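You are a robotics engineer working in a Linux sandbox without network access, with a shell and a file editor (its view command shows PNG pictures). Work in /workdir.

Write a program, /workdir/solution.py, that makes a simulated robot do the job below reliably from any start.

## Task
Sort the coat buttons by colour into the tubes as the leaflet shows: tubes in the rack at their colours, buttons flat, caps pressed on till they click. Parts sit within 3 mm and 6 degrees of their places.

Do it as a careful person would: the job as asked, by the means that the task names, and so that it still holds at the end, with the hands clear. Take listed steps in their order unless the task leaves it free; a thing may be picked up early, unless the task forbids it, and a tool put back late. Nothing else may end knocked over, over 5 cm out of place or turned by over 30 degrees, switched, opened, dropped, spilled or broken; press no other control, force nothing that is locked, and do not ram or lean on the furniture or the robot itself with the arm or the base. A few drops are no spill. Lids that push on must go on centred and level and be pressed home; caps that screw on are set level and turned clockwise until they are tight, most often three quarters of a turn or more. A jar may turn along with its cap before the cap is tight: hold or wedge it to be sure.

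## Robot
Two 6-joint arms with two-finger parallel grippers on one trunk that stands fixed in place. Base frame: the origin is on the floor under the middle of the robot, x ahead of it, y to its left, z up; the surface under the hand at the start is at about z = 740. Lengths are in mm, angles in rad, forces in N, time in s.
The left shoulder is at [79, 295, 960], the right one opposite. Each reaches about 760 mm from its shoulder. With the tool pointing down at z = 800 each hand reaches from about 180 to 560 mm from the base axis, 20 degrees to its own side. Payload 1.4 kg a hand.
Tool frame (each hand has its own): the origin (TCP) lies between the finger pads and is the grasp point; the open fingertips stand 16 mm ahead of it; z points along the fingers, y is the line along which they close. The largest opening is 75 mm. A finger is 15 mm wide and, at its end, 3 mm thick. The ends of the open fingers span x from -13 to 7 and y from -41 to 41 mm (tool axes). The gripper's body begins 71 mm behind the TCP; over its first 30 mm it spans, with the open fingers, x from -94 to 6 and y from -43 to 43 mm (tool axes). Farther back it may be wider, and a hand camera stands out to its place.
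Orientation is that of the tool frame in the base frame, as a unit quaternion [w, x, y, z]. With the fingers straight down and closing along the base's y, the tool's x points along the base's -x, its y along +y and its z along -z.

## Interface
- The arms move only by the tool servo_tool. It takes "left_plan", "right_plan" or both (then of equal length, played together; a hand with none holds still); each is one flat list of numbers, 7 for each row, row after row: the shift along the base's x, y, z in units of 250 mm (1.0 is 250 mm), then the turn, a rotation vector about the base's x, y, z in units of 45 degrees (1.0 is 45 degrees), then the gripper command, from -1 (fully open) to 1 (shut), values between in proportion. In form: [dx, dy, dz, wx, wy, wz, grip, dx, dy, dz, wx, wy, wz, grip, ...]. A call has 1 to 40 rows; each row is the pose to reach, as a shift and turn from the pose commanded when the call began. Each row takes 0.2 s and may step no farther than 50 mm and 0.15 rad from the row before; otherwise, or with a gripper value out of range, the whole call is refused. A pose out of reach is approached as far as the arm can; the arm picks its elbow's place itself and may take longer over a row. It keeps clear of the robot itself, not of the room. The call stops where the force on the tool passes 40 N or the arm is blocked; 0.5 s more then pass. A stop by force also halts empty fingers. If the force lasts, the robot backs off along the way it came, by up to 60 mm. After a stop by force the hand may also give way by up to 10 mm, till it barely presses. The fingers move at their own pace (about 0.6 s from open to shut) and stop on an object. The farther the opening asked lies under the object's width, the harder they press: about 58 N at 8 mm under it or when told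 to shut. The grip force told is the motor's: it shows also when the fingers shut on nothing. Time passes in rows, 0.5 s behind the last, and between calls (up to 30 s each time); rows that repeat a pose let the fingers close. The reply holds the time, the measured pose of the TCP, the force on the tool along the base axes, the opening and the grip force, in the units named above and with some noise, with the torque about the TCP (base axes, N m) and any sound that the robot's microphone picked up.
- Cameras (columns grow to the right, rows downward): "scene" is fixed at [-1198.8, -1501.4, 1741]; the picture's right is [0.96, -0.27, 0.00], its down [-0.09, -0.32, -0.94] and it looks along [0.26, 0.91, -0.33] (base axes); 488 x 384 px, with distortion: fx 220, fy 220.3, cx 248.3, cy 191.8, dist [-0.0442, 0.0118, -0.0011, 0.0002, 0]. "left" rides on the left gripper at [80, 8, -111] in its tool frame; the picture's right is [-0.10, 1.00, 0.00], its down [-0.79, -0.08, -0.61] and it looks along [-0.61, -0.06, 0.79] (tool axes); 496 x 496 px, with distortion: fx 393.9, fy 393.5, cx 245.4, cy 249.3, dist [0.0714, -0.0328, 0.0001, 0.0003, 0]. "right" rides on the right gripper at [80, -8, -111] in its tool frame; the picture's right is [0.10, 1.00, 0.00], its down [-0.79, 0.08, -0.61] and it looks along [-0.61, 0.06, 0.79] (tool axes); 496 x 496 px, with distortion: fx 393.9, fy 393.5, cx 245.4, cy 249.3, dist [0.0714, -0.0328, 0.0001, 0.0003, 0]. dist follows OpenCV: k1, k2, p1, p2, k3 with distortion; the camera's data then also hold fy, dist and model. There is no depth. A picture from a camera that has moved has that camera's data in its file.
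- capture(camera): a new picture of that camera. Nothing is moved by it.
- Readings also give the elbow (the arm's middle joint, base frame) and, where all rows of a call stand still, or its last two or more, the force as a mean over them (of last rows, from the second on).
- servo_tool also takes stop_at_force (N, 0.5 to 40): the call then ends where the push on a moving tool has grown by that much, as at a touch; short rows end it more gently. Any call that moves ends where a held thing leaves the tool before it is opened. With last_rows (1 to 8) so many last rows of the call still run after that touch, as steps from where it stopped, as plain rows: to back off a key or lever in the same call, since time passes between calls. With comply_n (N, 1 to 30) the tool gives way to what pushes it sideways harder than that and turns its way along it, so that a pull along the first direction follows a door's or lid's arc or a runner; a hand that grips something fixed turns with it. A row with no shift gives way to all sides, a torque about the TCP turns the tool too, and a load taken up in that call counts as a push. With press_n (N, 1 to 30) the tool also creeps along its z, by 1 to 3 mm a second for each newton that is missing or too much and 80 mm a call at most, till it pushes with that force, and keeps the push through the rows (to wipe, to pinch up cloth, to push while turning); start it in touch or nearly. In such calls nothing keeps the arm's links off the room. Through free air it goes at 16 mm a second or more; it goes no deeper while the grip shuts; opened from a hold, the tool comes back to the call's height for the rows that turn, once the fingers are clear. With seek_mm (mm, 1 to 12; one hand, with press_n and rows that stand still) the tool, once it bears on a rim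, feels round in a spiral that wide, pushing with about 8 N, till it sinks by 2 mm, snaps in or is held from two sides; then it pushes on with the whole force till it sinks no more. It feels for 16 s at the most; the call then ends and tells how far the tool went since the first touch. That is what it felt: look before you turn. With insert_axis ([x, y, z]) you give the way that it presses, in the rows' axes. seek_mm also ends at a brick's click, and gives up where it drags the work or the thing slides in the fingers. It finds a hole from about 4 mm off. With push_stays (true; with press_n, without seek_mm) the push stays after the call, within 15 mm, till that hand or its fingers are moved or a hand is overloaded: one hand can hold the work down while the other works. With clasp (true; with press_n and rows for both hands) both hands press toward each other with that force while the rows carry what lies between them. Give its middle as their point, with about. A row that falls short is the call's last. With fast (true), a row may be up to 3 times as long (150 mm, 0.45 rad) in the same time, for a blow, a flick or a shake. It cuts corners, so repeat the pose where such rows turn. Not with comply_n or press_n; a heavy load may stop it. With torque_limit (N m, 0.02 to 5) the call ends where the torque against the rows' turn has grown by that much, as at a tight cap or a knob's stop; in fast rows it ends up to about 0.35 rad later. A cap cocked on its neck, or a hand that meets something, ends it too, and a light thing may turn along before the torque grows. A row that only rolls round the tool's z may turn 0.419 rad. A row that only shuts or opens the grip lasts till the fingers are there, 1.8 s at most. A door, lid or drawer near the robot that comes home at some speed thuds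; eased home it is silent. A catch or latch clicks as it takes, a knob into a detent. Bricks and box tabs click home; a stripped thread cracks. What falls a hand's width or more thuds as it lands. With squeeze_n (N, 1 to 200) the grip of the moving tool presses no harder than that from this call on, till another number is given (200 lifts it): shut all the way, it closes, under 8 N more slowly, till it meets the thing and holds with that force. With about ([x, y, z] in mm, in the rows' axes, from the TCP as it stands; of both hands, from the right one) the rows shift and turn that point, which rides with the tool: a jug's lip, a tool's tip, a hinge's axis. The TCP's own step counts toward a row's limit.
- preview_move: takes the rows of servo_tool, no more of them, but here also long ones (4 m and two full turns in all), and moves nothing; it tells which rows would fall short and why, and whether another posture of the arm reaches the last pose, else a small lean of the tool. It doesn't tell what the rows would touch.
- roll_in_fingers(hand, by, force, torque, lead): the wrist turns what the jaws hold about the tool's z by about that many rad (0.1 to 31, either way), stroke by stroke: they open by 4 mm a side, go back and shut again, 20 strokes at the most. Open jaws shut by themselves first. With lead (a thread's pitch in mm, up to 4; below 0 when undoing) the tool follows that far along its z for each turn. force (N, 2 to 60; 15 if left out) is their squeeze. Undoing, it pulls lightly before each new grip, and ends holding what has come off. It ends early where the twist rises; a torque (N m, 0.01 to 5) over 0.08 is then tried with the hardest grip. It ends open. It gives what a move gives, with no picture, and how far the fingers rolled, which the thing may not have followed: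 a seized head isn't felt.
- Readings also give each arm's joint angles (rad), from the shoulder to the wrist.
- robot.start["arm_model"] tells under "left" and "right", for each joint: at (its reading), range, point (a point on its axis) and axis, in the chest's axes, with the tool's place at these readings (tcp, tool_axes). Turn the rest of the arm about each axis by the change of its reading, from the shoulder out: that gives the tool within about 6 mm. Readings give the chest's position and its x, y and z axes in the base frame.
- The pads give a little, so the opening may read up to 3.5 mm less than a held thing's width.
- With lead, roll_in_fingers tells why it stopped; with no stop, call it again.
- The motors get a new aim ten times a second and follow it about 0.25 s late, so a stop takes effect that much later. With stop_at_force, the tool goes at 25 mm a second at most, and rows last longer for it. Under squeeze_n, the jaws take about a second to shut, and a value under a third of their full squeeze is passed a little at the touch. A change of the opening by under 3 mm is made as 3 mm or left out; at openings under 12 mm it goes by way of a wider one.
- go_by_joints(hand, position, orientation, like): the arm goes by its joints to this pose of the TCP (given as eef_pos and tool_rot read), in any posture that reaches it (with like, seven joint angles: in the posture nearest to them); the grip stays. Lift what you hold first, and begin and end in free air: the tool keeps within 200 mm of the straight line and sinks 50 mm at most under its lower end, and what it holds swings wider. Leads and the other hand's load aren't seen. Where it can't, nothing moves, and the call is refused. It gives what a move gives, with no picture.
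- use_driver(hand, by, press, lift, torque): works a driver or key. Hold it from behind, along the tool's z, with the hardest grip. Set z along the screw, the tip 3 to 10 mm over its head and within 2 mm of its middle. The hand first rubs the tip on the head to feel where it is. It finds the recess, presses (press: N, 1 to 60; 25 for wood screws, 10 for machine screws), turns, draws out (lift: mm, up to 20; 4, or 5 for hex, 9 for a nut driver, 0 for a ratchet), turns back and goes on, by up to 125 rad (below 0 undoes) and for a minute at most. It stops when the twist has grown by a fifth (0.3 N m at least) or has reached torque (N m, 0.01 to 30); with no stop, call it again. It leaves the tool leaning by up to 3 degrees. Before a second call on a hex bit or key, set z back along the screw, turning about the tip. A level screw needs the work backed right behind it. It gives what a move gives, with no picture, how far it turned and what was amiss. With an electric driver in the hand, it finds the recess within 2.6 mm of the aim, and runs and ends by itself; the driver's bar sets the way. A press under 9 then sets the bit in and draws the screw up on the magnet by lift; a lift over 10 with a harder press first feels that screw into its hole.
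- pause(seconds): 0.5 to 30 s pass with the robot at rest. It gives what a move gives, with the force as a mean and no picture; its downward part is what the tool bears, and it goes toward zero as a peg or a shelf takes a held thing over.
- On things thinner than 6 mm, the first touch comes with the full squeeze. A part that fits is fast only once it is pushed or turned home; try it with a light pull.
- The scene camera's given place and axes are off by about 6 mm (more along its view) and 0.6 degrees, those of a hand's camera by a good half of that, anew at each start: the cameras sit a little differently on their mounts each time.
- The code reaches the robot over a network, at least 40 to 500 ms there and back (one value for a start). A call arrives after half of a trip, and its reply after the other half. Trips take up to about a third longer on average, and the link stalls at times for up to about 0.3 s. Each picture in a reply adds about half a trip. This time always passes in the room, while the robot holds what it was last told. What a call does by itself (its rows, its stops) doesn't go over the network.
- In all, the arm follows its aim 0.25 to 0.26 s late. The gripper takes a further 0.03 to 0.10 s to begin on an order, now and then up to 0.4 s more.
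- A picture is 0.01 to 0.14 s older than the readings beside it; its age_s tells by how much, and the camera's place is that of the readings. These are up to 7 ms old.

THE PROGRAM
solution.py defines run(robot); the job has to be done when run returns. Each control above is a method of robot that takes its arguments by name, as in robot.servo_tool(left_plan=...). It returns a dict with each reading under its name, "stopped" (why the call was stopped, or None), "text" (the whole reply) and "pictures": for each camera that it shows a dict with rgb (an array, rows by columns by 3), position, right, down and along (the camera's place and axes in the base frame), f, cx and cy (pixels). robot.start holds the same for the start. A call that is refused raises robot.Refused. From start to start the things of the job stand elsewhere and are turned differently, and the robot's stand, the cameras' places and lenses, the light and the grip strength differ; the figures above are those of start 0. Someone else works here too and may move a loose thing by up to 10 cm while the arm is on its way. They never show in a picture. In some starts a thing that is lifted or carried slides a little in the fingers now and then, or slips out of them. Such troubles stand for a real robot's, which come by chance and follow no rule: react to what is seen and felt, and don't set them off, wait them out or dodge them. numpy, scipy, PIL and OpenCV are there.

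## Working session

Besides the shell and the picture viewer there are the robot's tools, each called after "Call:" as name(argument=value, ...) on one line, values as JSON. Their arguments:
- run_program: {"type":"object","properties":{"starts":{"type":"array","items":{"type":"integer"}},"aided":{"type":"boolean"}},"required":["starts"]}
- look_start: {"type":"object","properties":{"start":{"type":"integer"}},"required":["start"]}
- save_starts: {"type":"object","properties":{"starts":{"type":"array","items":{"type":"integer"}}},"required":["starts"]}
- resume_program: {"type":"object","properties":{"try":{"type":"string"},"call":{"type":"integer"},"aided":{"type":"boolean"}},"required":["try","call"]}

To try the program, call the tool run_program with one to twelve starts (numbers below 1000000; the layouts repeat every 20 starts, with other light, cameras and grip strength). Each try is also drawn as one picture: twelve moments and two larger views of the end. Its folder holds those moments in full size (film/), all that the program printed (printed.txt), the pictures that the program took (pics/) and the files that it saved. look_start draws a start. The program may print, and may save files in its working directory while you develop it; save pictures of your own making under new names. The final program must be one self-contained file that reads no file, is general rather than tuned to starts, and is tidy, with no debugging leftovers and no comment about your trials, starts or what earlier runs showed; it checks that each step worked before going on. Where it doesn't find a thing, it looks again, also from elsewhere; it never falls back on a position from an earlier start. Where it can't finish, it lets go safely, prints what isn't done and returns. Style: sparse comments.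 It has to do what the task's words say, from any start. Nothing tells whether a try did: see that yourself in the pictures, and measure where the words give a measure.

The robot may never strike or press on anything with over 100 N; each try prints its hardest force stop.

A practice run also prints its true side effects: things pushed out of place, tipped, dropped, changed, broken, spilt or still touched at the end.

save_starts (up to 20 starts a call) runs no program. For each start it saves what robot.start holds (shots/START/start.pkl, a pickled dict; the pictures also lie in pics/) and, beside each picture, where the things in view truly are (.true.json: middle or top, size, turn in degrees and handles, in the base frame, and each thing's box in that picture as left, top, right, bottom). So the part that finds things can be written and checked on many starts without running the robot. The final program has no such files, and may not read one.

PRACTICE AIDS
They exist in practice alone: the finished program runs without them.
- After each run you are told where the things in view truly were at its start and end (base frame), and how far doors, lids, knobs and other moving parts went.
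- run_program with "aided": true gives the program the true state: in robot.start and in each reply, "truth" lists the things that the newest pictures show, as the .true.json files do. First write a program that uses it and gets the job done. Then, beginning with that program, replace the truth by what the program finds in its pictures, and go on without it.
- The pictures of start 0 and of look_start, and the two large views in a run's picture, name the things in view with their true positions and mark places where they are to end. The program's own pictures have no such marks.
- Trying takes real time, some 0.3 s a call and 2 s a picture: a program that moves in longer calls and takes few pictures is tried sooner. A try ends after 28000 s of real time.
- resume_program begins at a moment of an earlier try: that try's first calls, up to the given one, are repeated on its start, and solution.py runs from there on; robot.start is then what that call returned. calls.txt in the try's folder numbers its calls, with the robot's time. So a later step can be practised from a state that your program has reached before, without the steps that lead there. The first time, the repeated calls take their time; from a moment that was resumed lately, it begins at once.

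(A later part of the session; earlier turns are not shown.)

```bash
cd /workdir && sed -n 1,420p src/e_job.py
```

```text
def grip_pose(t, heading, pitch):
    """The pose that has the fingers' ends about the point t, with their low corner at its height."""
    R = attitude(heading, pitch)
    p = t - R @ np.array([1.5 + 3 * np.clip(pitch / 0.35, -1, 1), 0, 16])
    return np.r_[p[:2], t[2] - min(CORNERS @ R[2])], R


class Job:
    # x, y to the hand's own side, z, heading and pitch of the poses from which the table is looked over
    SURVEY = [(250, 300, 985, 0, 0), (310, 250, 1020, 0, 0.15), (300, 350, 1020, 0, 0.13), (410, 300, 1020, 0, 0.2),
              (265, 240, 1000, -0.1, -0.15), (400, 190, 1020, -0.2, 0.2), (490, 260, 950, 0, 0.35),
              (265, 380, 1000, 0.2, -0.15), (420, 390, 1000, 0, 0.2), (490, 370, 950, 0.1, 0.35),
              (290, 110, 1000, -0.6, 0.05), (400, 70, 1000, -0.5, 0.2)]
    SWINGS = [0] + [side * 0.3 * k for k in range(1, 7) for side in (1, -1)]
    BACK, FORWARD = -0.28, 0.74  # pitches between which a lying tube is tipped past its balance
    PITCHES = sorted(np.arange(-8, 23) * 0.04, key=lambda pitch: max(pitch, -2.5 * pitch))

    def __init__(self, robot):
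        self.robot, self.calibration = robot, Calibration()
        self.left, self.right = self.hands = [Hand(robot, name, self.calibration) for name in ("left", "right")]
        self.loose = []
        self.in_rack = {}  # colour: how many buttons its tube holds
        self.capped, self.clicked = set(), set()
        self.failures = Counter()
        self.doubts = []

    # The rack

    def hole(self, colour, rack=None):
        t, R = rack or self.calibration.rack()
        return t + R @ HOLES[colour] - UP * HOLE_DEPTH

    def load_hulls(self, hand, view):
        p, R = view.tool
        return [hand.held.kind.hull(p + R @ hand.held.t, R @ hand.held.R)] if hand.held else []

    def see_rack(self, hand, view, widely=False):
        """Find the rack in this view and learn from it; gives its pose as this view has it, or None."""
        t, R, H = self.calibration.predict(hand, view)
        hidden = self.load_hulls(hand, view)
        if widely:
            score, guess, yaw = search_rack(view)
            if score < 0.3:
                return None
            fit = fit_rack_widely(view, guess, yaw, view.without(hidden, 5))
        else:
            hidden += [CAP.hull(self.hole(c, (t, R)) + UP * z, R) for c in self.in_rack for z in (12, 25)]
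            prior = H @ self.calibration.P @ H.T + spread(1.5, 1.5, 1, 0.006, 0.006, 0.008)
            free = view.without(hidden, 3)
            fit = Fit(view, rack_model, t, R, prior, start=10, free=free)
            if fit.share < 0.8:
                nudged = Fit(view, rack_model, t, R, prior + spread(8, 8, 3, 0.02, 0.02, 0.08), 14, free)
                if nudged.share > max(0.75, fit.share + 0.1):
                    fit = nudged
                    self.calibration.loosen_rack()
                    dbg('print', text='  rack nudged')  #dbg
        dbg('rack', count=fit.count, share=fit.share, dt=fit.t - t, dr=np.degrees(rotvec(fit.R @ R.T)))  #dbg
        if fit.count < 40 or fit.share < 0.65 or not labels_agree(view, fit.t, fit.R):
            return None
        if widely and not (self.calibration.P[-1, -1] < 0.5 and norm(fit.t - t) < 45 and not hand.calibrated):
            self.calibration.forget_rack(fit.t, yaw_of(fit.R))
        self.calibration.update(hand, view, fit)
        p, Q = view.p, view.R
        hand.place_view(view)
        return view.p + view.R @ Q.T @ (fit.t - p), view.R @ Q.T @ fit.R

    def view_from(self, hand, target, distance, pitch, swing=0.0):
        for more in np.arange(0, 0.7, 0.06):
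            p, R = hand.viewpoint(target, distance, pitch + more, swing)
            if hand.posture(p, R) is not None:
                self.travel(hand, p, R)
                return hand.look()
        return None

    def look_over(self, hand, x, y, z, heading, pitch):
        """A view from high up; y and the heading count toward the hand's own side."""
        p, R = np.array([x, hand.side * y, z], float), attitude(hand.side * heading, pitch)
        for _ in range(12):
            if hand.posture(p, R, elbow=0.3) is not None:
                break
            p = p - rot(UP * hand.bearing(p)) @ [6, 0, 6]
        self.travel(hand, p, R)
        view = hand.look()
        view.free = view.without(self.load_hulls(hand, view), 5)
        return view

    def find_rack(self, hand):
        for x, y in ((335, 85), (270, 130), (400, 110), (300, 0)):
            view = self.look_over(hand, x, y, 1025, -0.66, 0.19)
            if not hand.calibrated:
                hand.white = table_white(view)
                view.image /= np.float32(hand.white / view.white)
            score, t, _ = search_rack(view)
            if score < 0.5 or not hand.calibrated:
                view = score > 0.2 and self.view_from(hand, t, 300, 0)
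            if view and self.see_rack(hand, view, widely=True):
                return
        raise Trouble("the rack is not to be seen")

    def calibrate(self, hand):
        for pose in self.SURVEY:
            if not hand.mount_shift.any():
                hand.find_fingertips(self.look_over(hand, *pose))
        self.find_rack(hand)
        for distance, pitch, swing in ((250, 0.5, 0), (240, 0.15, 0.7), (240, 0.15, -0.7), (190, 0.3, 0)):
            view = self.view_from(hand, self.calibration.rack()[0], distance, pitch, swing)
            if view and not self.see_rack(hand, view):
                self.find_rack(hand)
        hand.calibrated = True

    # Moving about

    def lowest(self, hand, p, R):
        """Height of the lowest point of the hand and its load in this pose."""
        return p[2] + min(*CORNERS @ R[2], hand.focus() @ R[2])

    def raised(self, hand, p, R):
        """The pose lifted to the carrying height, and drawn in where the arm is too short for that."""
        p = p + UP * max(0, CARRY_Z - self.lowest(hand, p, R))
        for _ in range(10):
            if hand.solve(p, R, hand.guess(p)) is not None:
                break
            p = p - rot(UP * hand.bearing(p)) @ [4, 0, 0]
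        return p, R

    def check(self, hand, stopped):
        if hand.held and hand.width < 2 * hand.held.kind.radius - 8:
            part, hand.held = hand.held, None
            dbg('slip', hand=hand)  #dbg
            raise Trouble(f"the {part} slipped out of the fingers")
        if stopped:
            raise Trouble(f"the {hand.name} arm was stopped: {stopped}")

    def go(self, hand, *waypoints):
        self.check(hand, hand.move(*waypoints, rest=1))

    def step(self, hand, p, R, stride=8.0):
        self.check(hand, hand.step(p, R, stride))

    def lift(self, hand):
        p, R = hand.forward(hand.q_goal)[:2]
        if self.lowest(hand, p, R) < CARRY_Z - 8:
            p, R = self.raised(hand, p, R)
            stopped = hand.move((p, R), rest=1)
            if stopped == "out of reach":
                stopped = hand.move((p - rot(UP * hand.bearing(p)) @ [30, 0, 0], R), rest=1)
            self.check(hand, stopped)
        if hand.aim_age > 120:
            hand.renew_aim()

    def make_way_for(self, hand):
        other = self.hands[1 - hand.index]
        if not other.parked:
            self.park(other)

    def travel(self, hand, p, R):
        """Go to a pose, crossing the table high enough to clear all that stands on it."""
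        self.make_way_for(hand)
        hand.parked = False
        self.lift(hand)
        self.go(hand, self.raised(hand, p, R))
        if self.lowest(hand, p, R) < CARRY_Z - 1:
            self.step(hand, p, R, stride=20.0)

    def park(self, hand):
        self.lift(hand)
        self.go(hand, (np.array([200.0, hand.side * 450, 985]), attitude(hand.side * 0.8, 0)))
        hand.parked = True

    def come_down(self, hand, p, R, within, height):
        """Near a pose from above, staying the higher the farther off it the hand is; tells whether it got there."""
        path = []  #dbg
        for _ in range(16):
            miss = hand.miss(p, R)
            path.append((norm(miss[:2]), miss[2], hand.bearing_down()))  #dbg
            if (norm(miss[:2]) < within and abs(miss[2]) < height) or hand.touch() > 4.5:
                break
            above = max(0.45 * (miss[2] - 4), min(norm(miss[:2]) - 2 * within, 8), 0)
            self.step(hand, p + UP * above, R)
        dbg('path', name='down', path=path)  #dbg
        miss = hand.miss(p, R)
        return norm(miss[:2]) < 1.5 * within and abs(miss[2]) < 1.6 * height

    def sink(self, hand, p, R, depth, within, newtons):
        """Step down the upright line through p, to this depth or until the hand bears on something."""
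        heights = []
        path = []  #dbg
        for _ in range(30):
            miss = hand.miss(p, R)
            off, height = norm(miss[:2]), miss[2]
            heights.append(height)
            path.append((*(miss @ rot(UP * heading_of(R))), hand.bearing_down()))  #dbg
            stalled = len(heights) > 2 and heights[-3] - height < 0.9
            if height < -depth or (height < 0 and off > within + 2) or (stalled and hand.touch() > newtons):
                break
            centred = height < 0 or off < within + 0.25 * height
            self.step(hand, p + UP * (height - 2 if centred else max(height, 2.5)), R)
            if hand.miss(p, R)[2] < height - 1.5:
                hand.drags.append(hand.bearing_down())
        dbg('path', name='sink', path=path)  #dbg
        return hand.miss(p, R)

    # Loose parts

    def to_do(self, kind):
        if kind is BUTTON:
            return sum(BUTTON_COUNT.values()) - sum(self.in_rack.values())
        return len(COLOURS) - len(self.in_rack if kind is TUBE else self.capped)

    def over_rack(self, t, margin):
        origin, R = self.calibration.rack()
        return (np.abs((t - origin) @ R)[:2] < np.array(RACK_HALF) + margin).all()

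    def note_sighting(self, part):
        known = next((old for old in self.loose if old.kind is part.kind and old.may_be(part.colour)
                      and norm((old.t - part.t)[:2]) < 14), None)
        if known is None:
            self.loose.append(part)
            return
        known.sightings += 1
        known.t = known.t + (part.t - known.t) / known.sightings
        if part.colour == "yellow":
            known.colour = "yellow"

    def survey(self, hand, kinds):
        """Look over one side of the table, until all that is left to do has been seen from two viewpoints."""
        for x, y, z, heading, pitch in self.SURVEY:
            if all(sum(part.kind is kind and part.sightings > 1 for part in self.loose) >= self.to_do(kind)
                   for kind in kinds):
                break
            view = self.look_over(hand, x, y, z, heading, pitch)
            middle = view.p + rot(UP * hand.side * heading) @ [220, 0, 0]
            for kind in kinds:
                for part in find_parts(view, kind, middle, 230, [TRAY_Z]):
                    if not self.over_rack(part.t, 5):
                        self.note_sighting(part)
        dbg('print', text='loose ' + ', '.join(f'{p.colour[:2]}{p.kind.name[0]}{p.sightings} {p.t[0]:.0f} {p.t[1]:.0f}' for p in self.loose if p.kind in kinds))  #dbg

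    def candidates(self, kind, colour):
        """Loose parts that may be the one wanted, the likeliest first; the table is looked over when none is left."""
        def listed(sightings):
            while True:
                parts = [p for p in self.loose if p.kind is kind and p.may_be(colour) and p.sightings >= sightings]
                if not parts:
                    return
                yield min(parts, key=lambda part: (part.sightings < 2, part.colour != colour))

        yield from listed(2)
        kinds = (BUTTON,) if kind is BUTTON else (TUBE, CAP)
        for part in self.loose:
            part.sightings *= part.kind not in kinds
        for hand in self.hands[::1 if kind is BUTTON else -1]:
            self.survey(hand, kinds)
            yield from listed(1)

    def free_spot(self, legs):
        """A bare place on the table that these hands reach with these pitches, or None."""
        hand = legs[0][0]
        for x, y, heading in ((290, 60, -0.5), (350, 120, -0.5), (270, 160, -0.6), (380, 20, -0.5)):
            view = self.look_over(hand, x, y, 1010, heading, 0.1)
            spots = [t for t, room in plain_table(view, np.array([400.0, 0]))
                     if room > 38 and t[0] > 255 and not self.over_rack(t, 45)]
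            dbg('spots', spots=spots)  #dbg
            spots.sort(key=lambda t: max(norm(t - h.chain.shoulder) for h, _ in legs))
            for t in spots[::len(spots) // 25 + 1]:
                if all(any(self.approaches(h, t, pitch)) for h, pitch in legs):
                    return t
        return None

    # Taking a part

    def camera_clears(self, hand, p, R, t):
        """Whether the camera stays above the rack and the loose parts, and sees the point t past the stand."""
        eye = p + R @ hand.told_mount[0]
        tops = [part.t[2] + part.kind.height for part in self.loose if norm((part.t - eye)[:2]) < 55]
        in_sight = (t[0] - 22 - eye[0]) * (eye[2] - STAND_Z) > (STAND_X - eye[0]) * (eye[2] - t[2]) or eye[0] > STAND_X
        return in_sight and eye[2] - 35 > max(tops + [RACK_Z + 33 if self.over_rack(eye, 30) else TRAY_Z + 8])

    def approaches(self, hand, t, pitch, elbow=None, below=8.0, swings=SWINGS):
        """Headings in which the fingers can come down to the point t, each with its postures high and low."""
        elbow = elbow or 1.05 - 0.7 * max(pitch, 0)
        for swing in swings:
            heading = hand.bearing(t) + swing
            p, R = grip_pose(t, heading, pitch)
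            low = hand.posture(p - UP * below, R, elbow + 0.3 * min(1.5, abs(swing)))
            high = None if low is None else hand.posture(p + UP * (CARRY_Z + 10 - t[2]), R, elbow - 0.25)
            if high is not None and self.camera_clears(hand, p, R, t):
                yield heading, high, low

    def heading_to(self, hand, t, pitch, fits=lambda heading: True, **options):
        for heading, high, low in self.approaches(hand, t, pitch, **options):
            if fits(heading):
                self.make_way_for(hand)
                if hand.can_follow([high, low]):
                    return heading
        return None

    def nearest_first(self, t):
        return sorted(self.hands, key=lambda hand: norm(t - hand.chain.shoulder))

    def easiest(self, t):
        """The hand that reaches the point t with the least lean of the fingers, and that pitch."""
        hands = self.nearest_first(t)
        return next(((hand, pitch) for pitch in self.PITCHES for hand in hands if any(self.approaches(hand, t, pitch))),
                    (hands[0], self.PITCHES[-1]))

    def plan(self, part, goal):
        """The hand, the heading and the least pitch with which a part can be taken and set down level; or None."""
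        def room_for_fingers(heading):
            across = attitude(heading, 0)[:, 1] * (part.kind.radius + 8)
            others = [other for other in self.loose if other.sightings > 1
                      and norm((other.t - part.t)[:2]) > other.kind.radius + part.kind.radius - 6]
            return all(abs(np.sin(heading - blocked)) > 0.5 for blocked in part.blocked) and all(
                norm((part.t + side * across - other.t)[:2]) > other.kind.radius + 8 for side in (1, -1) for other in others)

        start, end = (t + UP * part.kind.grip_height for t in (part.t, goal))
        for pitch in self.PITCHES:
            for hand in self.nearest_first(part.t):
                if all(any(self.approaches(hand, t, pitch)) for t in (start, end)):
                    heading = self.heading_to(hand, start, pitch, room_for_fingers)
                    if heading is not None and self.heading_to(hand, end, pitch) is not None:
                        return hand, heading, pitch
        return None

    def see_again(self, hand, part):
        """Renew a part's place from a close picture and tell its colour; one that is gone is forgotten."""
        view = hand.look()
        if part.kind is BUTTON:
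            t = locate_button(view, part.t, np.eye(3), reach=(20, 20))
            colour = None if t is None else colour_of(view, BUTTON, t)
        elif part.kind is FALLEN:
            fit = fit_fallen_tube(view, part.t, yaw_of(part.R) + np.array([0, -0.3, 0.3]))
            dbg('print', text=f'  fallen share {fit.share:.2f} yaw {np.degrees(yaw_of(fit.R)):.0f}')  #dbg
            t, part.R, colour = fit.t, fit.R, part.colour if fit.share > 0.55 else None
        else:
            found = find_parts(view, part.kind, part.t, 22, part.base + np.arange(-9, 10, 3), play=3.0)
            t, colour = (found[0].t, found[0].colour) if found else (None, None)
        dbg('print', text=f'  see {part} ' + (f'{colour} {t - part.t} z {t[2]:.1f}' if colour else 'GONE'))  #dbg
        if colour:
            part.t = t
        else:
            self.loose.remove(part)
        return colour

    def feel_floor(self, hand, part, p, R):
        """Touch down beside a button, as pictures don't tell its height finely enough; tells whether that worked."""
        for _ in range(3):
            self.come_down(hand, p + UP * 7, R, within=1.8, height=2.0)
            self.sink(hand, p, R, depth=11, within=2.0, newtons=2.0)
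            if hand.touch() > 2.0:
                break
        floor, push = self.lowest(hand, *hand.pose()), hand.touch()
        dbg('print', text=f'  floor {floor - part.t[2]:.1f}')  #dbg
        if abs(floor - part.base) > 10:
            return False
        part.t[2] = floor
        seen = self.see_again(hand, part)
        # Under the touch the arm gives a little more than it reads.
        part.t += push * rot(UP * heading_of(R)) @ [1.2 * np.sin(pitch_of(R)), 0, 0.2]
        hand.relax()
        return bool(seen)

    def lies_well(self, hand, button, tolerance):
        """Whether a gripped button has its widest ring on the pads, and its foot clear of the fingers' ends."""
        p, R = hand.pose()
        t = locate_button(hand.look(), button.t, np.eye(3), reach=(8, 8))
        button.t = button.t if t is None else t
        x, _, z = (button.t + UP * 3.2 - p) @ R - TIP
        clearance = self.lowest(hand, p, R) - button.t[2]
        dbg('print', text=f'  lies x {x:.1f} z {z:.1f} clearance {clearance:.1f}')  #dbg
        return -9 < x < tolerance and z < tolerance and clearance > 1.1 - tolerance

    def grip(self, hand, part, heading, pitch):
        """Shut the fingers on a part, and anew if they hold it poorly; tells whether they have it."""
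        kind = part.kind
        for attempt in range(4):
            p, R = grip_pose(part.t + UP * kind.grip_height, heading, pitch)
            if not self.come_down(hand, p, R, within=1.8, height=0.7 if kind is BUTTON else 1.5):
                break
            hand.jaws(0, rows=6, squeeze_n=kind.squeeze)
            dbg('print', text=f'  grip miss {hand.miss(p, R) @ rot(UP * heading)} width {hand.width}')  #dbg
            spans = -4.5 < hand.width - 2 * kind.radius < 1.5
            if spans and (kind is not BUTTON or self.lies_well(hand, part, 0.2 + 0.25 * attempt)):
                return True
            hand.jaws(2 * kind.radius + 12)
            if not spans:
                break
        return False

    def take(self, part, colour, hand, heading, pitch):
        """Grip a part, if a close look shows it there and of this colour; tells whether it did."""
        def pose(height):
            return grip_pose(part.t + UP * height, heading, pitch)

        kind = part.kind
        dbg('print', text=f'pick {part} {hand.name} pitch {np.degrees(pitch):.0f} swing {heading - hand.bearing(part.t):.1f}')  #dbg
        hand.set_jaws(2 * kind.radius + 12)
        self.travel(hand, *pose(max(50, kind.height + 30)))
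        part.colour, part.sure = self.see_again(hand, part), True
        if part.colour != colour or (kind is FALLEN and abs(np.sin(yaw_of(part.R) - heading)) > 0.25):
            return False
        self.come_down(hand, *pose(max(15, kind.height + 7)), within=2.5, height=3.5)
        if not self.see_again(hand, part):
            return False
        if not ((kind is not BUTTON or self.feel_floor(hand, part, *pose(0))) and self.grip(hand, part, heading, pitch)):
            hand.relax()
            part.blocked = part.blocked[-1:] + [heading]
            raise Trouble(f"the fingers did not get hold of the {part}")
        self.loose.remove(part)
        p, R = hand.pose()
        hand.gripped, hand.source = (part.t - p) @ R * [1, 0, 1], part.t
        hand.held = Part(kind, colour, hand.gripped, R.T @ rot(UP * heading))
        return True

    def pick(self, kind, colour, goal):
        """Take a part. One that would need the fingers to lean far is handed on by way of the table."""
        for part in self.candidates(kind, colour):
            plan = self.plan(part, goal)
```

```bash
cd /workdir && sed -n 420,800p src/e_job.py; cat dev/hook.py dev/e11.py dev/sum.py
```

```text
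            plan = self.plan(part, goal)
            pitch = plan[2] if plan else np.inf
            legs = pitch > 0.5 and [self.easiest(t + UP * kind.grip_height) for t in (part.t, goal)]
            if legs and pitch > 0.1 + max(least for _, least in legs):
                spot = self.free_spot(legs)
                relay = spot is not None and self.plan(part, spot)
                dbg('print', text=f'relay {np.degrees(pitch):.0f} {spot}')  #dbg
                if relay and relay[2] < pitch - 0.1:
                    if not self.take(part, colour, *relay):
                        continue
                    part = self.put_down(relay[0], spot)
                    plan = self.plan(part, goal)
            if plan is None:
                dbg('print', text=f'no plan {part} {part.t}')  #dbg
                self.loose.remove(part)
            elif self.take(part, colour, *plan):
                return plan[0]
        if kind is TUBE and self.stand_up(colour):
            raise Trouble(f"the {colour} tube had fallen over")
        raise Trouble(f"no loose {colour} {kind.name} is to be seen within reach")

    # Setting a part down

    def see_held_button(self, hand, view):
        """Note how far a button has rolled along the fingers' ends; its height in them is known from the touch."""
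        held, (p, R) = hand.held, view.tool
        t = locate_button(view, p + R @ hand.gripped, R @ held.R, reach=(9, 1))
        if t is not None:
            held.t = (t - p) @ R
        dbg('print', text=f'  held {(held.t - hand.gripped) @ held.R}')  #dbg

    def see_held(self, hand, view):
        """Note where a tube or cap is in the fingers; it may have slid or turned."""
        held, (p, R) = hand.held, view.tool
        axes, pads = np.kron(np.eye(2), R @ held.R), np.array([3.0, 0, 13])

        def fit(slide, turn, sigmas, start):
            turned = rot([0, turn, 0])
            t = p + R @ (pads + turned @ (hand.gripped - pads)) - UP * slide
            return Fit(view, held.kind.edges, t,
                       R @ turned @ held.R, axes @ spread(*sigmas) @ axes.T, start, faint=0.55)

        best = fit(0, 0, (1.2, 0.5, 1.2, 0.01, 0.012, 0.01), 3.5)
        dbg('print', text=f'  held {((best.t - p) @ R - hand.gripped) @ held.R} tilt {np.degrees(best.x[3:] @ R)[1]:.1f} share {best.share:.2f} seen {best.seen:.2f} w {hand.width}')  #dbg
        if best.share < 0.75:
            moved = max((fit(slide, turn, (3, 0.7, 3, 0.03, 0.15, 0.01), 7)
                         for slide in (0, 4) for turn in (0, -0.2, 0.2)), key=lambda f: f.count)
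            dbg('print', text=f'  wide {((moved.t - p) @ R - hand.gripped) @ held.R} tilt {np.degrees(rotvec(R.T @ moved.R @ held.R.T))} share {moved.share:.2f} n {best.count} {moved.count}')  #dbg
            if moved.count > 1.3 * best.count and moved.share > 0.6:
                best, hand.gripped, held.R = moved, (moved.t - p) @ R, R.T @ moved.R
        if best.share > 0.5:
            held.t = (best.t - p) @ R

    def see_tube(self, hand, view, colour, rack):
        return Fit(view, seated_tube_edges, self.hole(colour, rack), rack[1], spread(0.7, 0.7, 0.4, 0.015, 0.015, 0.001),
                   start=2.5, free=view.without(self.load_hulls(hand, view), 2))

    def level_pitch(self, hand):
        up = hand.held.R[:, 2]
        return np.arctan2(-up[0], -up[2])

    def aim(self, hand, colour):
        """Look at the load and its place; gives the middle of the hole's or tube's mouth, or None."""
        view = hand.look()
        rack = self.see_rack(hand, view)
        if rack is None:
            return None
        (self.see_held_button if hand.held.kind is BUTTON else self.see_held)(hand, view)
        mouth = self.hole(colour, rack) + UP * HOLE_DEPTH
        if hand.held.kind is not TUBE:
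            fit = self.see_tube(hand, view, colour, rack)
            dbg('print', text=f'  tube {fit.x[:3] @ rot(UP * heading_of(view.tool[1]))} tilt {np.degrees(fit.x[3:5])} share {fit.share:.2f} seen {fit.seen:.2f}') if fit.share < 0.75 or norm(fit.x[:2]) > 1 else None  #dbg
            mouth = fit.t + fit.R[:, 2] * TUBE.height
        dbg('aim', rel=view.tool[0] + view.tool[1] @ hand.held.t - mouth, heading=heading_of(view.tool[1]), pitch=pitch_of(view.tool[1]), kind=hand.held.kind.name, colour=colour, hole=self.hole(colour), truth=REC.truth)  #dbg
        dbg('print', text=f'  aim off {(view.tool[0] + view.tool[1] @ hand.held.t - mouth) @ rot(UP * heading_of(view.tool[1]))}')  #dbg
        return mouth

    def bring(self, hand, colour):
        """Carry the load to just above its place; gives the mouth's middle and the attitude that has the load level."""
        for _ in range(4):
            top, pitch = self.hole(colour) + UP * TUBE.height, self.level_pitch(hand)
            self.lift(hand)
            heading = self.heading_to(hand, top - UP * 14 * (hand.held.kind is TUBE), pitch, elbow=0.4)
            if heading is None:
                raise Trouble(f"the {hand.held} can't be set down level as it is held")
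            R = attitude(heading, pitch)
            self.travel(hand, top + UP * 25 - R @ hand.held.t, R)
            mouth = self.aim(hand, colour)
            if mouth is not None and abs(self.level_pitch(hand) - pitch) < hand.held.kind.tilt:
                self.come_down(hand, mouth + UP * 8 - R @ hand.held.t, R, within=2.0, height=3.0)
                mouth = self.aim(hand, colour)
            if mouth is None:
                self.find_rack(hand)
            elif abs(self.level_pitch(hand) - pitch) < hand.held.kind.tilt:
                return mouth, R
        raise Trouble(f"the place for the {hand.held} is not to be seen")

    def fit_in(self, hand, colour, depth, least, within):
        """Lower the load into or over its place, until a picture shows it at least so deep and so near the middle."""
        mouth = None
        for attempt in range(7):
            if mouth is None:
                mouth, R = self.bring(hand, colour)
            self.sink(hand, mouth - R @ hand.held.t, R, depth, within=0.7, newtons=1.5 + 0.3 * attempt)
            hand.relax()
            mouth = self.aim(hand, colour)
            if mouth is None or abs(self.level_pitch(hand) - pitch_of(R)) > hand.held.kind.tilt:
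                mouth = None
                continue
            p = mouth - R @ hand.held.t
            miss = hand.miss(p, R)
            if -miss[2] > least and norm(miss[:2]) < np.clip(0.9 - 0.55 * miss[2], 0.9, within) + 0.1 * attempt:
                return
            dbg('print', text='  NOT IN')  #dbg
            for _ in range(4):
                if hand.miss(p, R)[2] < 3:
                    self.step(hand, p + miss * [1, 1, 0] + UP * 5, R)
        raise Trouble(f"the {hand.held} does not go into its place")

    def let_go(self, hand):
        """Open the fingers and draw them up."""
        part, hand.held = hand.held, None
        hand.jaws(2 * part.kind.radius + 12)
        self.lift(hand)

    def set_down(self, hand, spot, R):
        """Lower the load on to the table in this attitude and let go; gives where its foot came to be."""
        p = spot - R @ hand.held.t
        self.travel(hand, p + UP * 35, R)
        self.come_down(hand, p + UP * 10, R, within=4.0, height=4.0)
        miss = self.sink(hand, p, R, depth=12, within=5.0, newtons=2.0)
        hand.relax()
        self.let_go(hand)
        return spot + miss * [1, 1, 0]

    def put_down(self, hand, spot, swings=SWINGS):
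        """Stand the load on the table, as level as the arm allows; gives it as a loose part."""
        self.lift(hand)
        held, level = hand.held, self.level_pitch(hand)
        for pitch in sorted([level] + self.PITCHES, key=lambda pitch: abs(pitch - level)):
            heading = self.heading_to(hand, spot + UP * held.kind.grip_height, pitch, elbow=0.35, swings=swings)
            if heading is not None:
                R = attitude(heading, pitch)
                part = Part(held.kind, held.colour, self.set_down(hand, spot, R), rot(UP * yaw_of(R @ held.R)))
                part.sure, part.sightings = True, 2
                self.loose.insert(0, part)
                return part
        raise Trouble(f"the {held} can't be put down")

    # A tube that has fallen over

    def find_fallen(self, colour):
        for hand in self.hands[::-1]:
            for x, y, z, heading, pitch in self.SURVEY:
                view = self.look_over(hand, x, y, z, heading, pitch)
                for tube in find_fallen_tubes(view, colour, view.p + rot(UP * hand.side * heading) @ [220, 0, 0], 230):
                    if not self.over_rack(tube.t, 5) and all(norm((tube.t - part.t)[:2]) > 20 for part in self.loose
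                                                             if part.kind is TUBE and part.sightings > 1):
                        return tube
        return None

    def plan_fallen(self, tube):
        """A grip across the tube: with the fingers leaning back and its mouth ahead if it can be, else any."""
        middle = tube.t + UP * FALLEN.grip_height
        for pitch, turn in [(self.BACK, 0)] + [(pitch, turn) for pitch in self.PITCHES for turn in (0, np.pi)]:
            for hand in self.nearest_first(middle):
                swing = wrap(yaw_of(tube.R) + turn - hand.bearing(middle))
                heading = self.heading_to(hand, middle, pitch, elbow=0.5, swings=[swing])
                if heading is not None:
                    return hand, heading, pitch
        return None

    def stand_up(self, colour):
        """Tip a fallen tube on to its foot by swinging the fingers forward; if need be, move and turn it first."""
        tube = self.find_fallen(colour)
        self.loose += [tube] if tube else []
        for _ in range(5):
            plan = tube in self.loose and self.plan_fallen(tube)
            if not plan:
                break
            hand, heading, pitch = plan
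            spot = self.free_spot([(hand, self.BACK), (hand, self.FORWARD)])
            spot = tube.t if spot is None else spot
            dbg('print', text=f'stand up {tube.t} yaw {np.degrees(yaw_of(tube.R)):.0f} spot {spot}')  #dbg
            if not self.take(tube, colour, *plan):
                continue
            self.lift(hand)
            mouth_ahead = np.cos(yaw_of(tube.R) - heading) > 0
            heading = self.heading_to(hand, spot + UP * 24, self.FORWARD, elbow=0.35)
            if mouth_ahead and pitch <= self.BACK and heading is not None:
                hand.held.t = hand.held.t - hand.held.R[:, 0] * TUBE.height / 2
                self.set_down(hand, spot, attitude(heading, self.FORWARD))
                return True
            hand.held.R = hand.held.R @ rot(UP * (0 if mouth_ahead else np.pi))
            tube = self.put_down(hand, spot, self.SWINGS[::1 if mouth_ahead else -1])
        self.loose = [part for part in self.loose if part.kind is not FALLEN]
        return False

    # The steps

    def inspect(self, hand, colour, attempt):
        """A view of a tube's place and the rack's pose in it: from where the hand is, then from elsewhere."""
        if attempt:
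            view = self.view_from(hand, self.hole(colour) + UP * 20, 190, 0.4, swing=0.5 * (-1) ** attempt)
        else:
            view = hand.look()
        rack = view and self.see_rack(hand, view)
        if view and not rack:
            self.find_rack(hand)
        return view, rack

    def put_tube(self, colour):
        hand = self.pick(TUBE, colour, self.hole(colour))
        self.fit_in(hand, colour, depth=7, least=3, within=2.5)
        self.let_go(hand)
        self.in_rack[colour] = 0
        for attempt in range(3):
            view, rack = self.inspect(hand, colour, attempt)
            fit = rack and self.see_tube(hand, view, colour, rack)
            dbg('print', text=fit and f'  check {fit.x[:3]} tilt {np.degrees(fit.x[3:5])} share {fit.share:.2f}')  #dbg
            dbg('truth', near=self.hole(colour))  #dbg
            if fit and fit.share > 0.55:
                return
        del self.in_rack[colour]
        raise Trouble(f"the {colour} tube does not stand in its hole")

    def has_landed(self, hand, colour, attempts):
        """Whether one more button lies flat in a tube, by the height at which holes show; None if that is unclear."""
        before = self.in_rack[colour]
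        for attempt in attempts:
            view, rack = self.inspect(hand, colour, attempt)
            if rack:
                floor = self.see_tube(hand, view, colour, rack).t + UP * TUBE_FLOOR
                old, new = (find_holes(view, floor + UP * BUTTON.height * k)[0] * (k >= 0) for k in (before - 1, before))
                dbg('print', text=f'  count {before + 1} {np.array([old, new]) * 100} attempt {attempt}')  #dbg
                dbg('truth', near=self.hole(colour))  #dbg
                if new > max(0.09, old * (1.2 if attempt else 0.7)):
                    return True
                if attempt and old > max(0.12, 1.5 * new):
                    return False
        return None

    def put_button(self, colour):
        hand = self.pick(BUTTON, colour, self.hole(colour) + UP * TUBE.height)
        try:
            self.fit_in(hand, colour, depth=4, least=-1.5, within=1.7)
        except Trouble:
            if hand.held or not self.has_landed(hand, colour, range(1, 4)):
                raise
        else:
            self.let_go(hand)
            landed = self.has_landed(hand, colour, range(4))
            if landed is False:
                raise Trouble(f"a {colour} button did not land in its tube")
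            if landed is None:
                self.doubts.append(f"a {colour} button was not seen lying flat in its tube")
        self.in_rack[colour] += 1

    def put_cap(self, colour):
        hand = self.pick(CAP, colour, self.hole(colour) + UP * (TUBE.height - CAP_DEPTH))
        hand.heard = ""
        self.fit_in(hand, colour, depth=6, least=3.5, within=4.0)
        self.let_go(hand)
        self.capped.add(colour)
        if "snap" in hand.heard:
            self.clicked.add(colour)

    def press_approach(self, top):
        for pitch in np.arange(0.16, 0.9, 0.04):
            for hand in self.nearest_first(top):
                for heading, high, low in self.approaches(hand, top, pitch, elbow=0.55, below=0):
                    self.make_way_for(hand)
                    push = rot(UP * heading) @ [min(0.3, 1.5 * (pitch - 0.16)), 0, -1]
                    if hand.can_follow([high, low, low + hand.yielding(low, 30 * push)]):
                        return hand, attitude(heading, pitch), push
        raise Trouble("a cap is out of reach")

    def press_cap(self, colour):
        hand, R, push = self.press_approach(self.hole(colour) + UP * (TUBE.height - CAP_DEPTH + CAP.height))
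        dbg('print', text=f'press {colour} {hand.name} pitch {np.degrees(pitch_of(R)):.0f}')  #dbg
        hand.set_jaws(60)
        self.travel(hand, self.hole(colour) + UP * (TUBE.height + 35) - R @ TIP, R)
        view, rack = self.inspect(hand, colour, 0)
        if not rack:
            raise Trouble("the rack is not where it was")
        fit = Fit(view, CAP.edges, self.hole(colour, rack) + UP * (TUBE.height - CAP_DEPTH), np.eye(3),
                  spread(1.5, 1.5, 1.5, 0.06, 0.06, 0.001), start=5, faint=0.55)
        dbg('print', text=f'  cap {fit.x[:3] @ rot(UP * heading_of(R))} tilt {np.degrees(fit.x[3:5])} share {fit.share:.2f}')  #dbg
        if fit.share < 0.45 or norm(fit.x[:3]) > 2.8 or norm(fit.x[3:5]) > 0.07:
            raise Trouble(f"the {colour} cap does not sit level on its tube")
        p = fit.t + UP * CAP.height - R @ TIP
        hand.jaws(0, rows=5, squeeze_n=20)
        self.come_down(hand, p + UP * 6, R, within=2.0, height=3.0)
        miss = self.sink(hand, p, R, depth=5, within=2.0, newtons=2.0)
        if abs(miss[2]) > 5 or norm(miss[:2]) > 4:
            hand.relax()
            raise Trouble(f"the {colour} cap was not felt at its place")
        q, start, hand.heard = hand.q, hand.pose()[0], ""
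        for newtons in range(8, min(38, 31 + 2 * self.failures[self.press_cap, colour]), 2):
            stopped = hand.drive([q + hand.yielding(q, newtons * push)], stride=10.0)
            ahead, aside, sunk = (hand.pose()[0] - start) @ rot(UP * heading_of(R))
            dbg('print', text=f'    {newtons} {ahead:.1f} {aside:.1f} {sunk:.1f} F {hand.force @ rot(UP * heading_of(R))}')  #dbg
            if stopped or "snap" in hand.heard or not -9 < ahead < 3.5 or abs(aside) > 3.5:
                break
        hand.q_goal = q
        hand.drive([q], stride=15.0)
        self.lift(hand)
        if "snap" not in hand.heard:
            raise Trouble(f"the {colour} cap did not click")
        self.clicked.add(colour)

    def open_steps(self, patience):
        """What is still to do, in the leaflet's order; a step is listed once the steps it needs are done."""
        tubes = [(self.put_tube, c) for c in COLOURS if c not in self.in_rack]
        buttons = [(self.put_button, c) for c in COLOURS if self.in_rack.get(c, 9) < BUTTON_COUNT[c]]
        caps = [(self.press_cap if c in self.capped else self.put_cap, c) for c in COLOURS
                if self.in_rack.get(c, 0) >= BUTTON_COUNT[c] and c not in self.clicked]
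        return [step for step in tubes + buttons + caps if self.failures[step] < patience]

    def put_aside(self, hand):
        spot = self.free_spot([(hand, max(0, self.level_pitch(hand)))])
        self.put_down(hand, hand.source if spot is None else spot)

    def lower_in_place(self, hand):
        hand.relax()
        p, R = hand.pose()
        self.sink(hand, p, R, depth=60, within=8.0, newtons=2.0)
        self.sink(hand, hand.pose()[0], R, depth=60, within=8.0, newtons=2.0)

    def empty_hands(self):
        """Put what is held on a bare spot, else back where it was taken, else on whatever is below it."""
        for hand in self.hands:
            for way, *arguments in ((self.put_aside,), (self.put_down, hand.source), (self.lower_in_place,)):
                if hand.held:
                    self.attempt(way, hand, *arguments)
            if hand.held:
                self.let_go(hand)

    def attempt(self, step, *arguments):
        """Tells whether the step went through."""
        try:
            step(*arguments)
            return True
        except (Trouble, self.robot.Refused) as trouble:
            print(f"Trouble: {trouble}")
            return False

    def prepare(self):
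        for hand in self.hands:
            if not hand.calibrated:
                self.calibrate(hand)

    def take_step(self, step, colour):
        self.empty_hands()
        step(colour)

    def report(self):
        missing = [f"the {c} tube is not in the rack" for c in COLOURS if c not in self.in_rack]
        missing += [f"the {c} tube has {self.in_rack.get(c, 0)} of its {n} buttons" for c, n in BUTTON_COUNT.items()
                    if self.in_rack.get(c, 0) != n]
        missing += [f"the {c} cap has not clicked" for c in COLOURS if c not in self.clicked]
        print("Not done: " + "; ".join(missing + self.doubts) if missing or self.doubts else "Done.")

    def run(self):
        ready = any(self.attempt(self.prepare) for _ in range(3))
        for patience in (5, 7):
            while ready and self.open_steps(patience):
                step = self.open_steps(patience)[0]
                self.failures[step] = 0 if self.attempt(self.take_step, *step) else self.failures[step] + 1
        self.attempt(self.empty_hands)
        self.attempt(self.look_over, self.left, 300, 130, 1020, -0.6, 0.15)
        self.report()


def run(robot):
    Job(robot).run()


import pickle as _pickle, os as _os
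class _Rec:
    def __init__(s,robot):
        s._r=robot; s.start=robot.start; s.Refused=robot.Refused; s.log=[('start',{},robot.start)]; s.notes=[]; s.truth=robot.start.get('truth'); s.t=0; s.lines=[]; s.pics=0
    def __getattr__(s,name):
        f=getattr(s._r,name)
        def g(**kw):
            o=f(**kw); s.log.append((name,kw,o)); s.truth=o.get('truth',s.truth); s.t=o.get('t',s.t)
            if o.get('stopped'): s.lines.append(f'[{len(s.log)-1}] STOP {o["stopped"]}')
            for l in o['text'].split('\n'):
                if l.startswith('heard'): s.lines.append(f'[{len(s.log)-1}] HEARD {l}')
            return o
        return g
    def note(s,**kw): kw['call']=len(s.log)-1; s.notes.append(kw)
    def save(s):
        _pickle.dump((s.log,s.notes),open('log.pkl','wb')); open('dbg.txt','w').write('\n'.join(s.lines)+'\n')
def dbg(what,**kw):
    out=lambda t:REC.lines.append(f'[{len(REC.log)-1}] {t}')
    if what=='print': out(kw['text'])
    elif what=='view':
        h,v=kw['hand'],kw['view']
        REC.note(tag='view',p=v.p,R=v.R,tool=v.tool,hand=h.name,w=h.width,white=h.white,free=np.packbits(v.free),rack=h.calibration.rack(),q=v.q,play=v.play,
                 held=h.held and (h.held.kind.name,h.held.colour,h.held.t.copy(),h.held.R.copy()))
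    elif what=='path':
        P=np.array(kw['path']); REC.note(tag='path',**kw)
        if kw['name']=='sink': out('    sink '+' '.join(f'{r[2]:.1f}' for r in P)+f' | xy {P[-1,:2]} worst {np.abs(P[P[:,2]<1][:,:2]).max(0,initial=0)} N {P[-1,3]:.1f}')
        elif len(P)>9 or P[:,1].min()<-4 or P[:,2].max()>4.5: out(f'    down n {len(P)} low {P[:,1].min():.1f} end {P[-1]} maxN {P[:,2].max():.1f}')
    elif what=='slip': out(f"SLIP at {kw['hand'].pose()[0]}")
    elif what=='truth':
        out('  TRUTH '+'; '.join(f"{t['name'].split()[-1]} {' '.join(str(int(c)) for c in t['centre'])} t{t['tilt']}" for t in (REC.truth or []) if norm(np.array(t['centre'])[:2]-kw['near'][:2])<32 and 'rack' not in t['name']))
    else:
        REC.note(tag=what,**kw)
        if what=='rack' and (kw['share']<.85 or norm(kw['dt'])>2.5): out(f"  rack n {kw['count']} share {kw['share']:.2f} dt {kw['dt']} dr {kw['dr']}")
_run=run; _print=print
def print(*a):
    REC.lines.append(f'[{len(REC.log)-1}] PRINT '+' '.join(map(str,a)))
def run(robot):
    global REC
    REC=_Rec(robot); np.set_printoptions(suppress=True,precision=1,linewidth=200,floatmode='fixed')
    try: _run(REC)
    finally: REC.save()

_put_tube = Job.put_tube
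TOPPLED = set()
def put_tube(self, colour):
    if colour not in TOPPLED:
        TOPPLED.add(colour)
        hand = self.pick(TUBE, colour, self.hole(colour))
        level = self.level_pitch(hand)
        k = COLOURS.index(colour)
        spot = self.free_spot([(hand, 0.3)]) if k % 2 else None
        spot = hand.source if spot is None else spot
        self.lift(hand)
        for swing in ([0, 1.2, -1.2, 0.6][k], 0.6, -0.6, 0):
            pitch = level + 1.0
            heading = self.heading_to(hand, spot + UP * 60, pitch, elbow=0.35, swings=[swing])
            if heading is not None:
                R = attitude(heading, pitch); p = spot + UP * 40 - R @ hand.held.t
                self.travel(hand, p, R); self.come_down(hand, p, R, 4, 4)
                self.let_go(hand)
                raise Trouble("toppled on purpose")
        raise Trouble("could not topple")
    _put_tube(self, colour)
Job.put_tube = put_tube
_open = Job.open_steps
Job.open_steps = lambda self, patience: [s for s in _open(self, 4) if s[0].__name__ == 'put_tube']
import sys,glob,pickle,re,numpy as np
for d in sorted(glob.glob(f'/workdir/runs/{sys.argv[1]}_start*'),key=lambda d:int(d.split('start')[-1])):
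    try: L=open(d+'/dbg.txt').read().split('\n')
    except: print(d,'no dbg'); continue
    snaps=sum('HEARD' in l and 'snap' in l for l in L)
    bad=[l for l in L if re.search('TRUTH.* t([3-9]|[0-9][0-9]+)(;|$)',l)]
    print(d.split('/')[-1],'picks',sum(' pick ' in l for l in L),'relays',sum(' relay ' in l for l in L),'snaps',snaps,'notin',sum('NOT IN' in l for l in L),'wide',sum(' wide ' in l for l in L),'gone',sum('GONE' in l for l in L),'tilted',len(bad),re.sub(r"(; )?the \w+ cap has not clicked","",L[-2])[:130] if snaps==0 else L[-2][:130])
    out=[re.sub(r'PRINT Trouble: |HEARD ','',l)[:110] for l in L[:-2] if re.search('PRINT|STOP|HEARD|no plan',l) and 'snap' not in l]
    for l in out[:int(sys.argv[2]) if len(sys.argv)>2 else 8]: print('   ',l)
```

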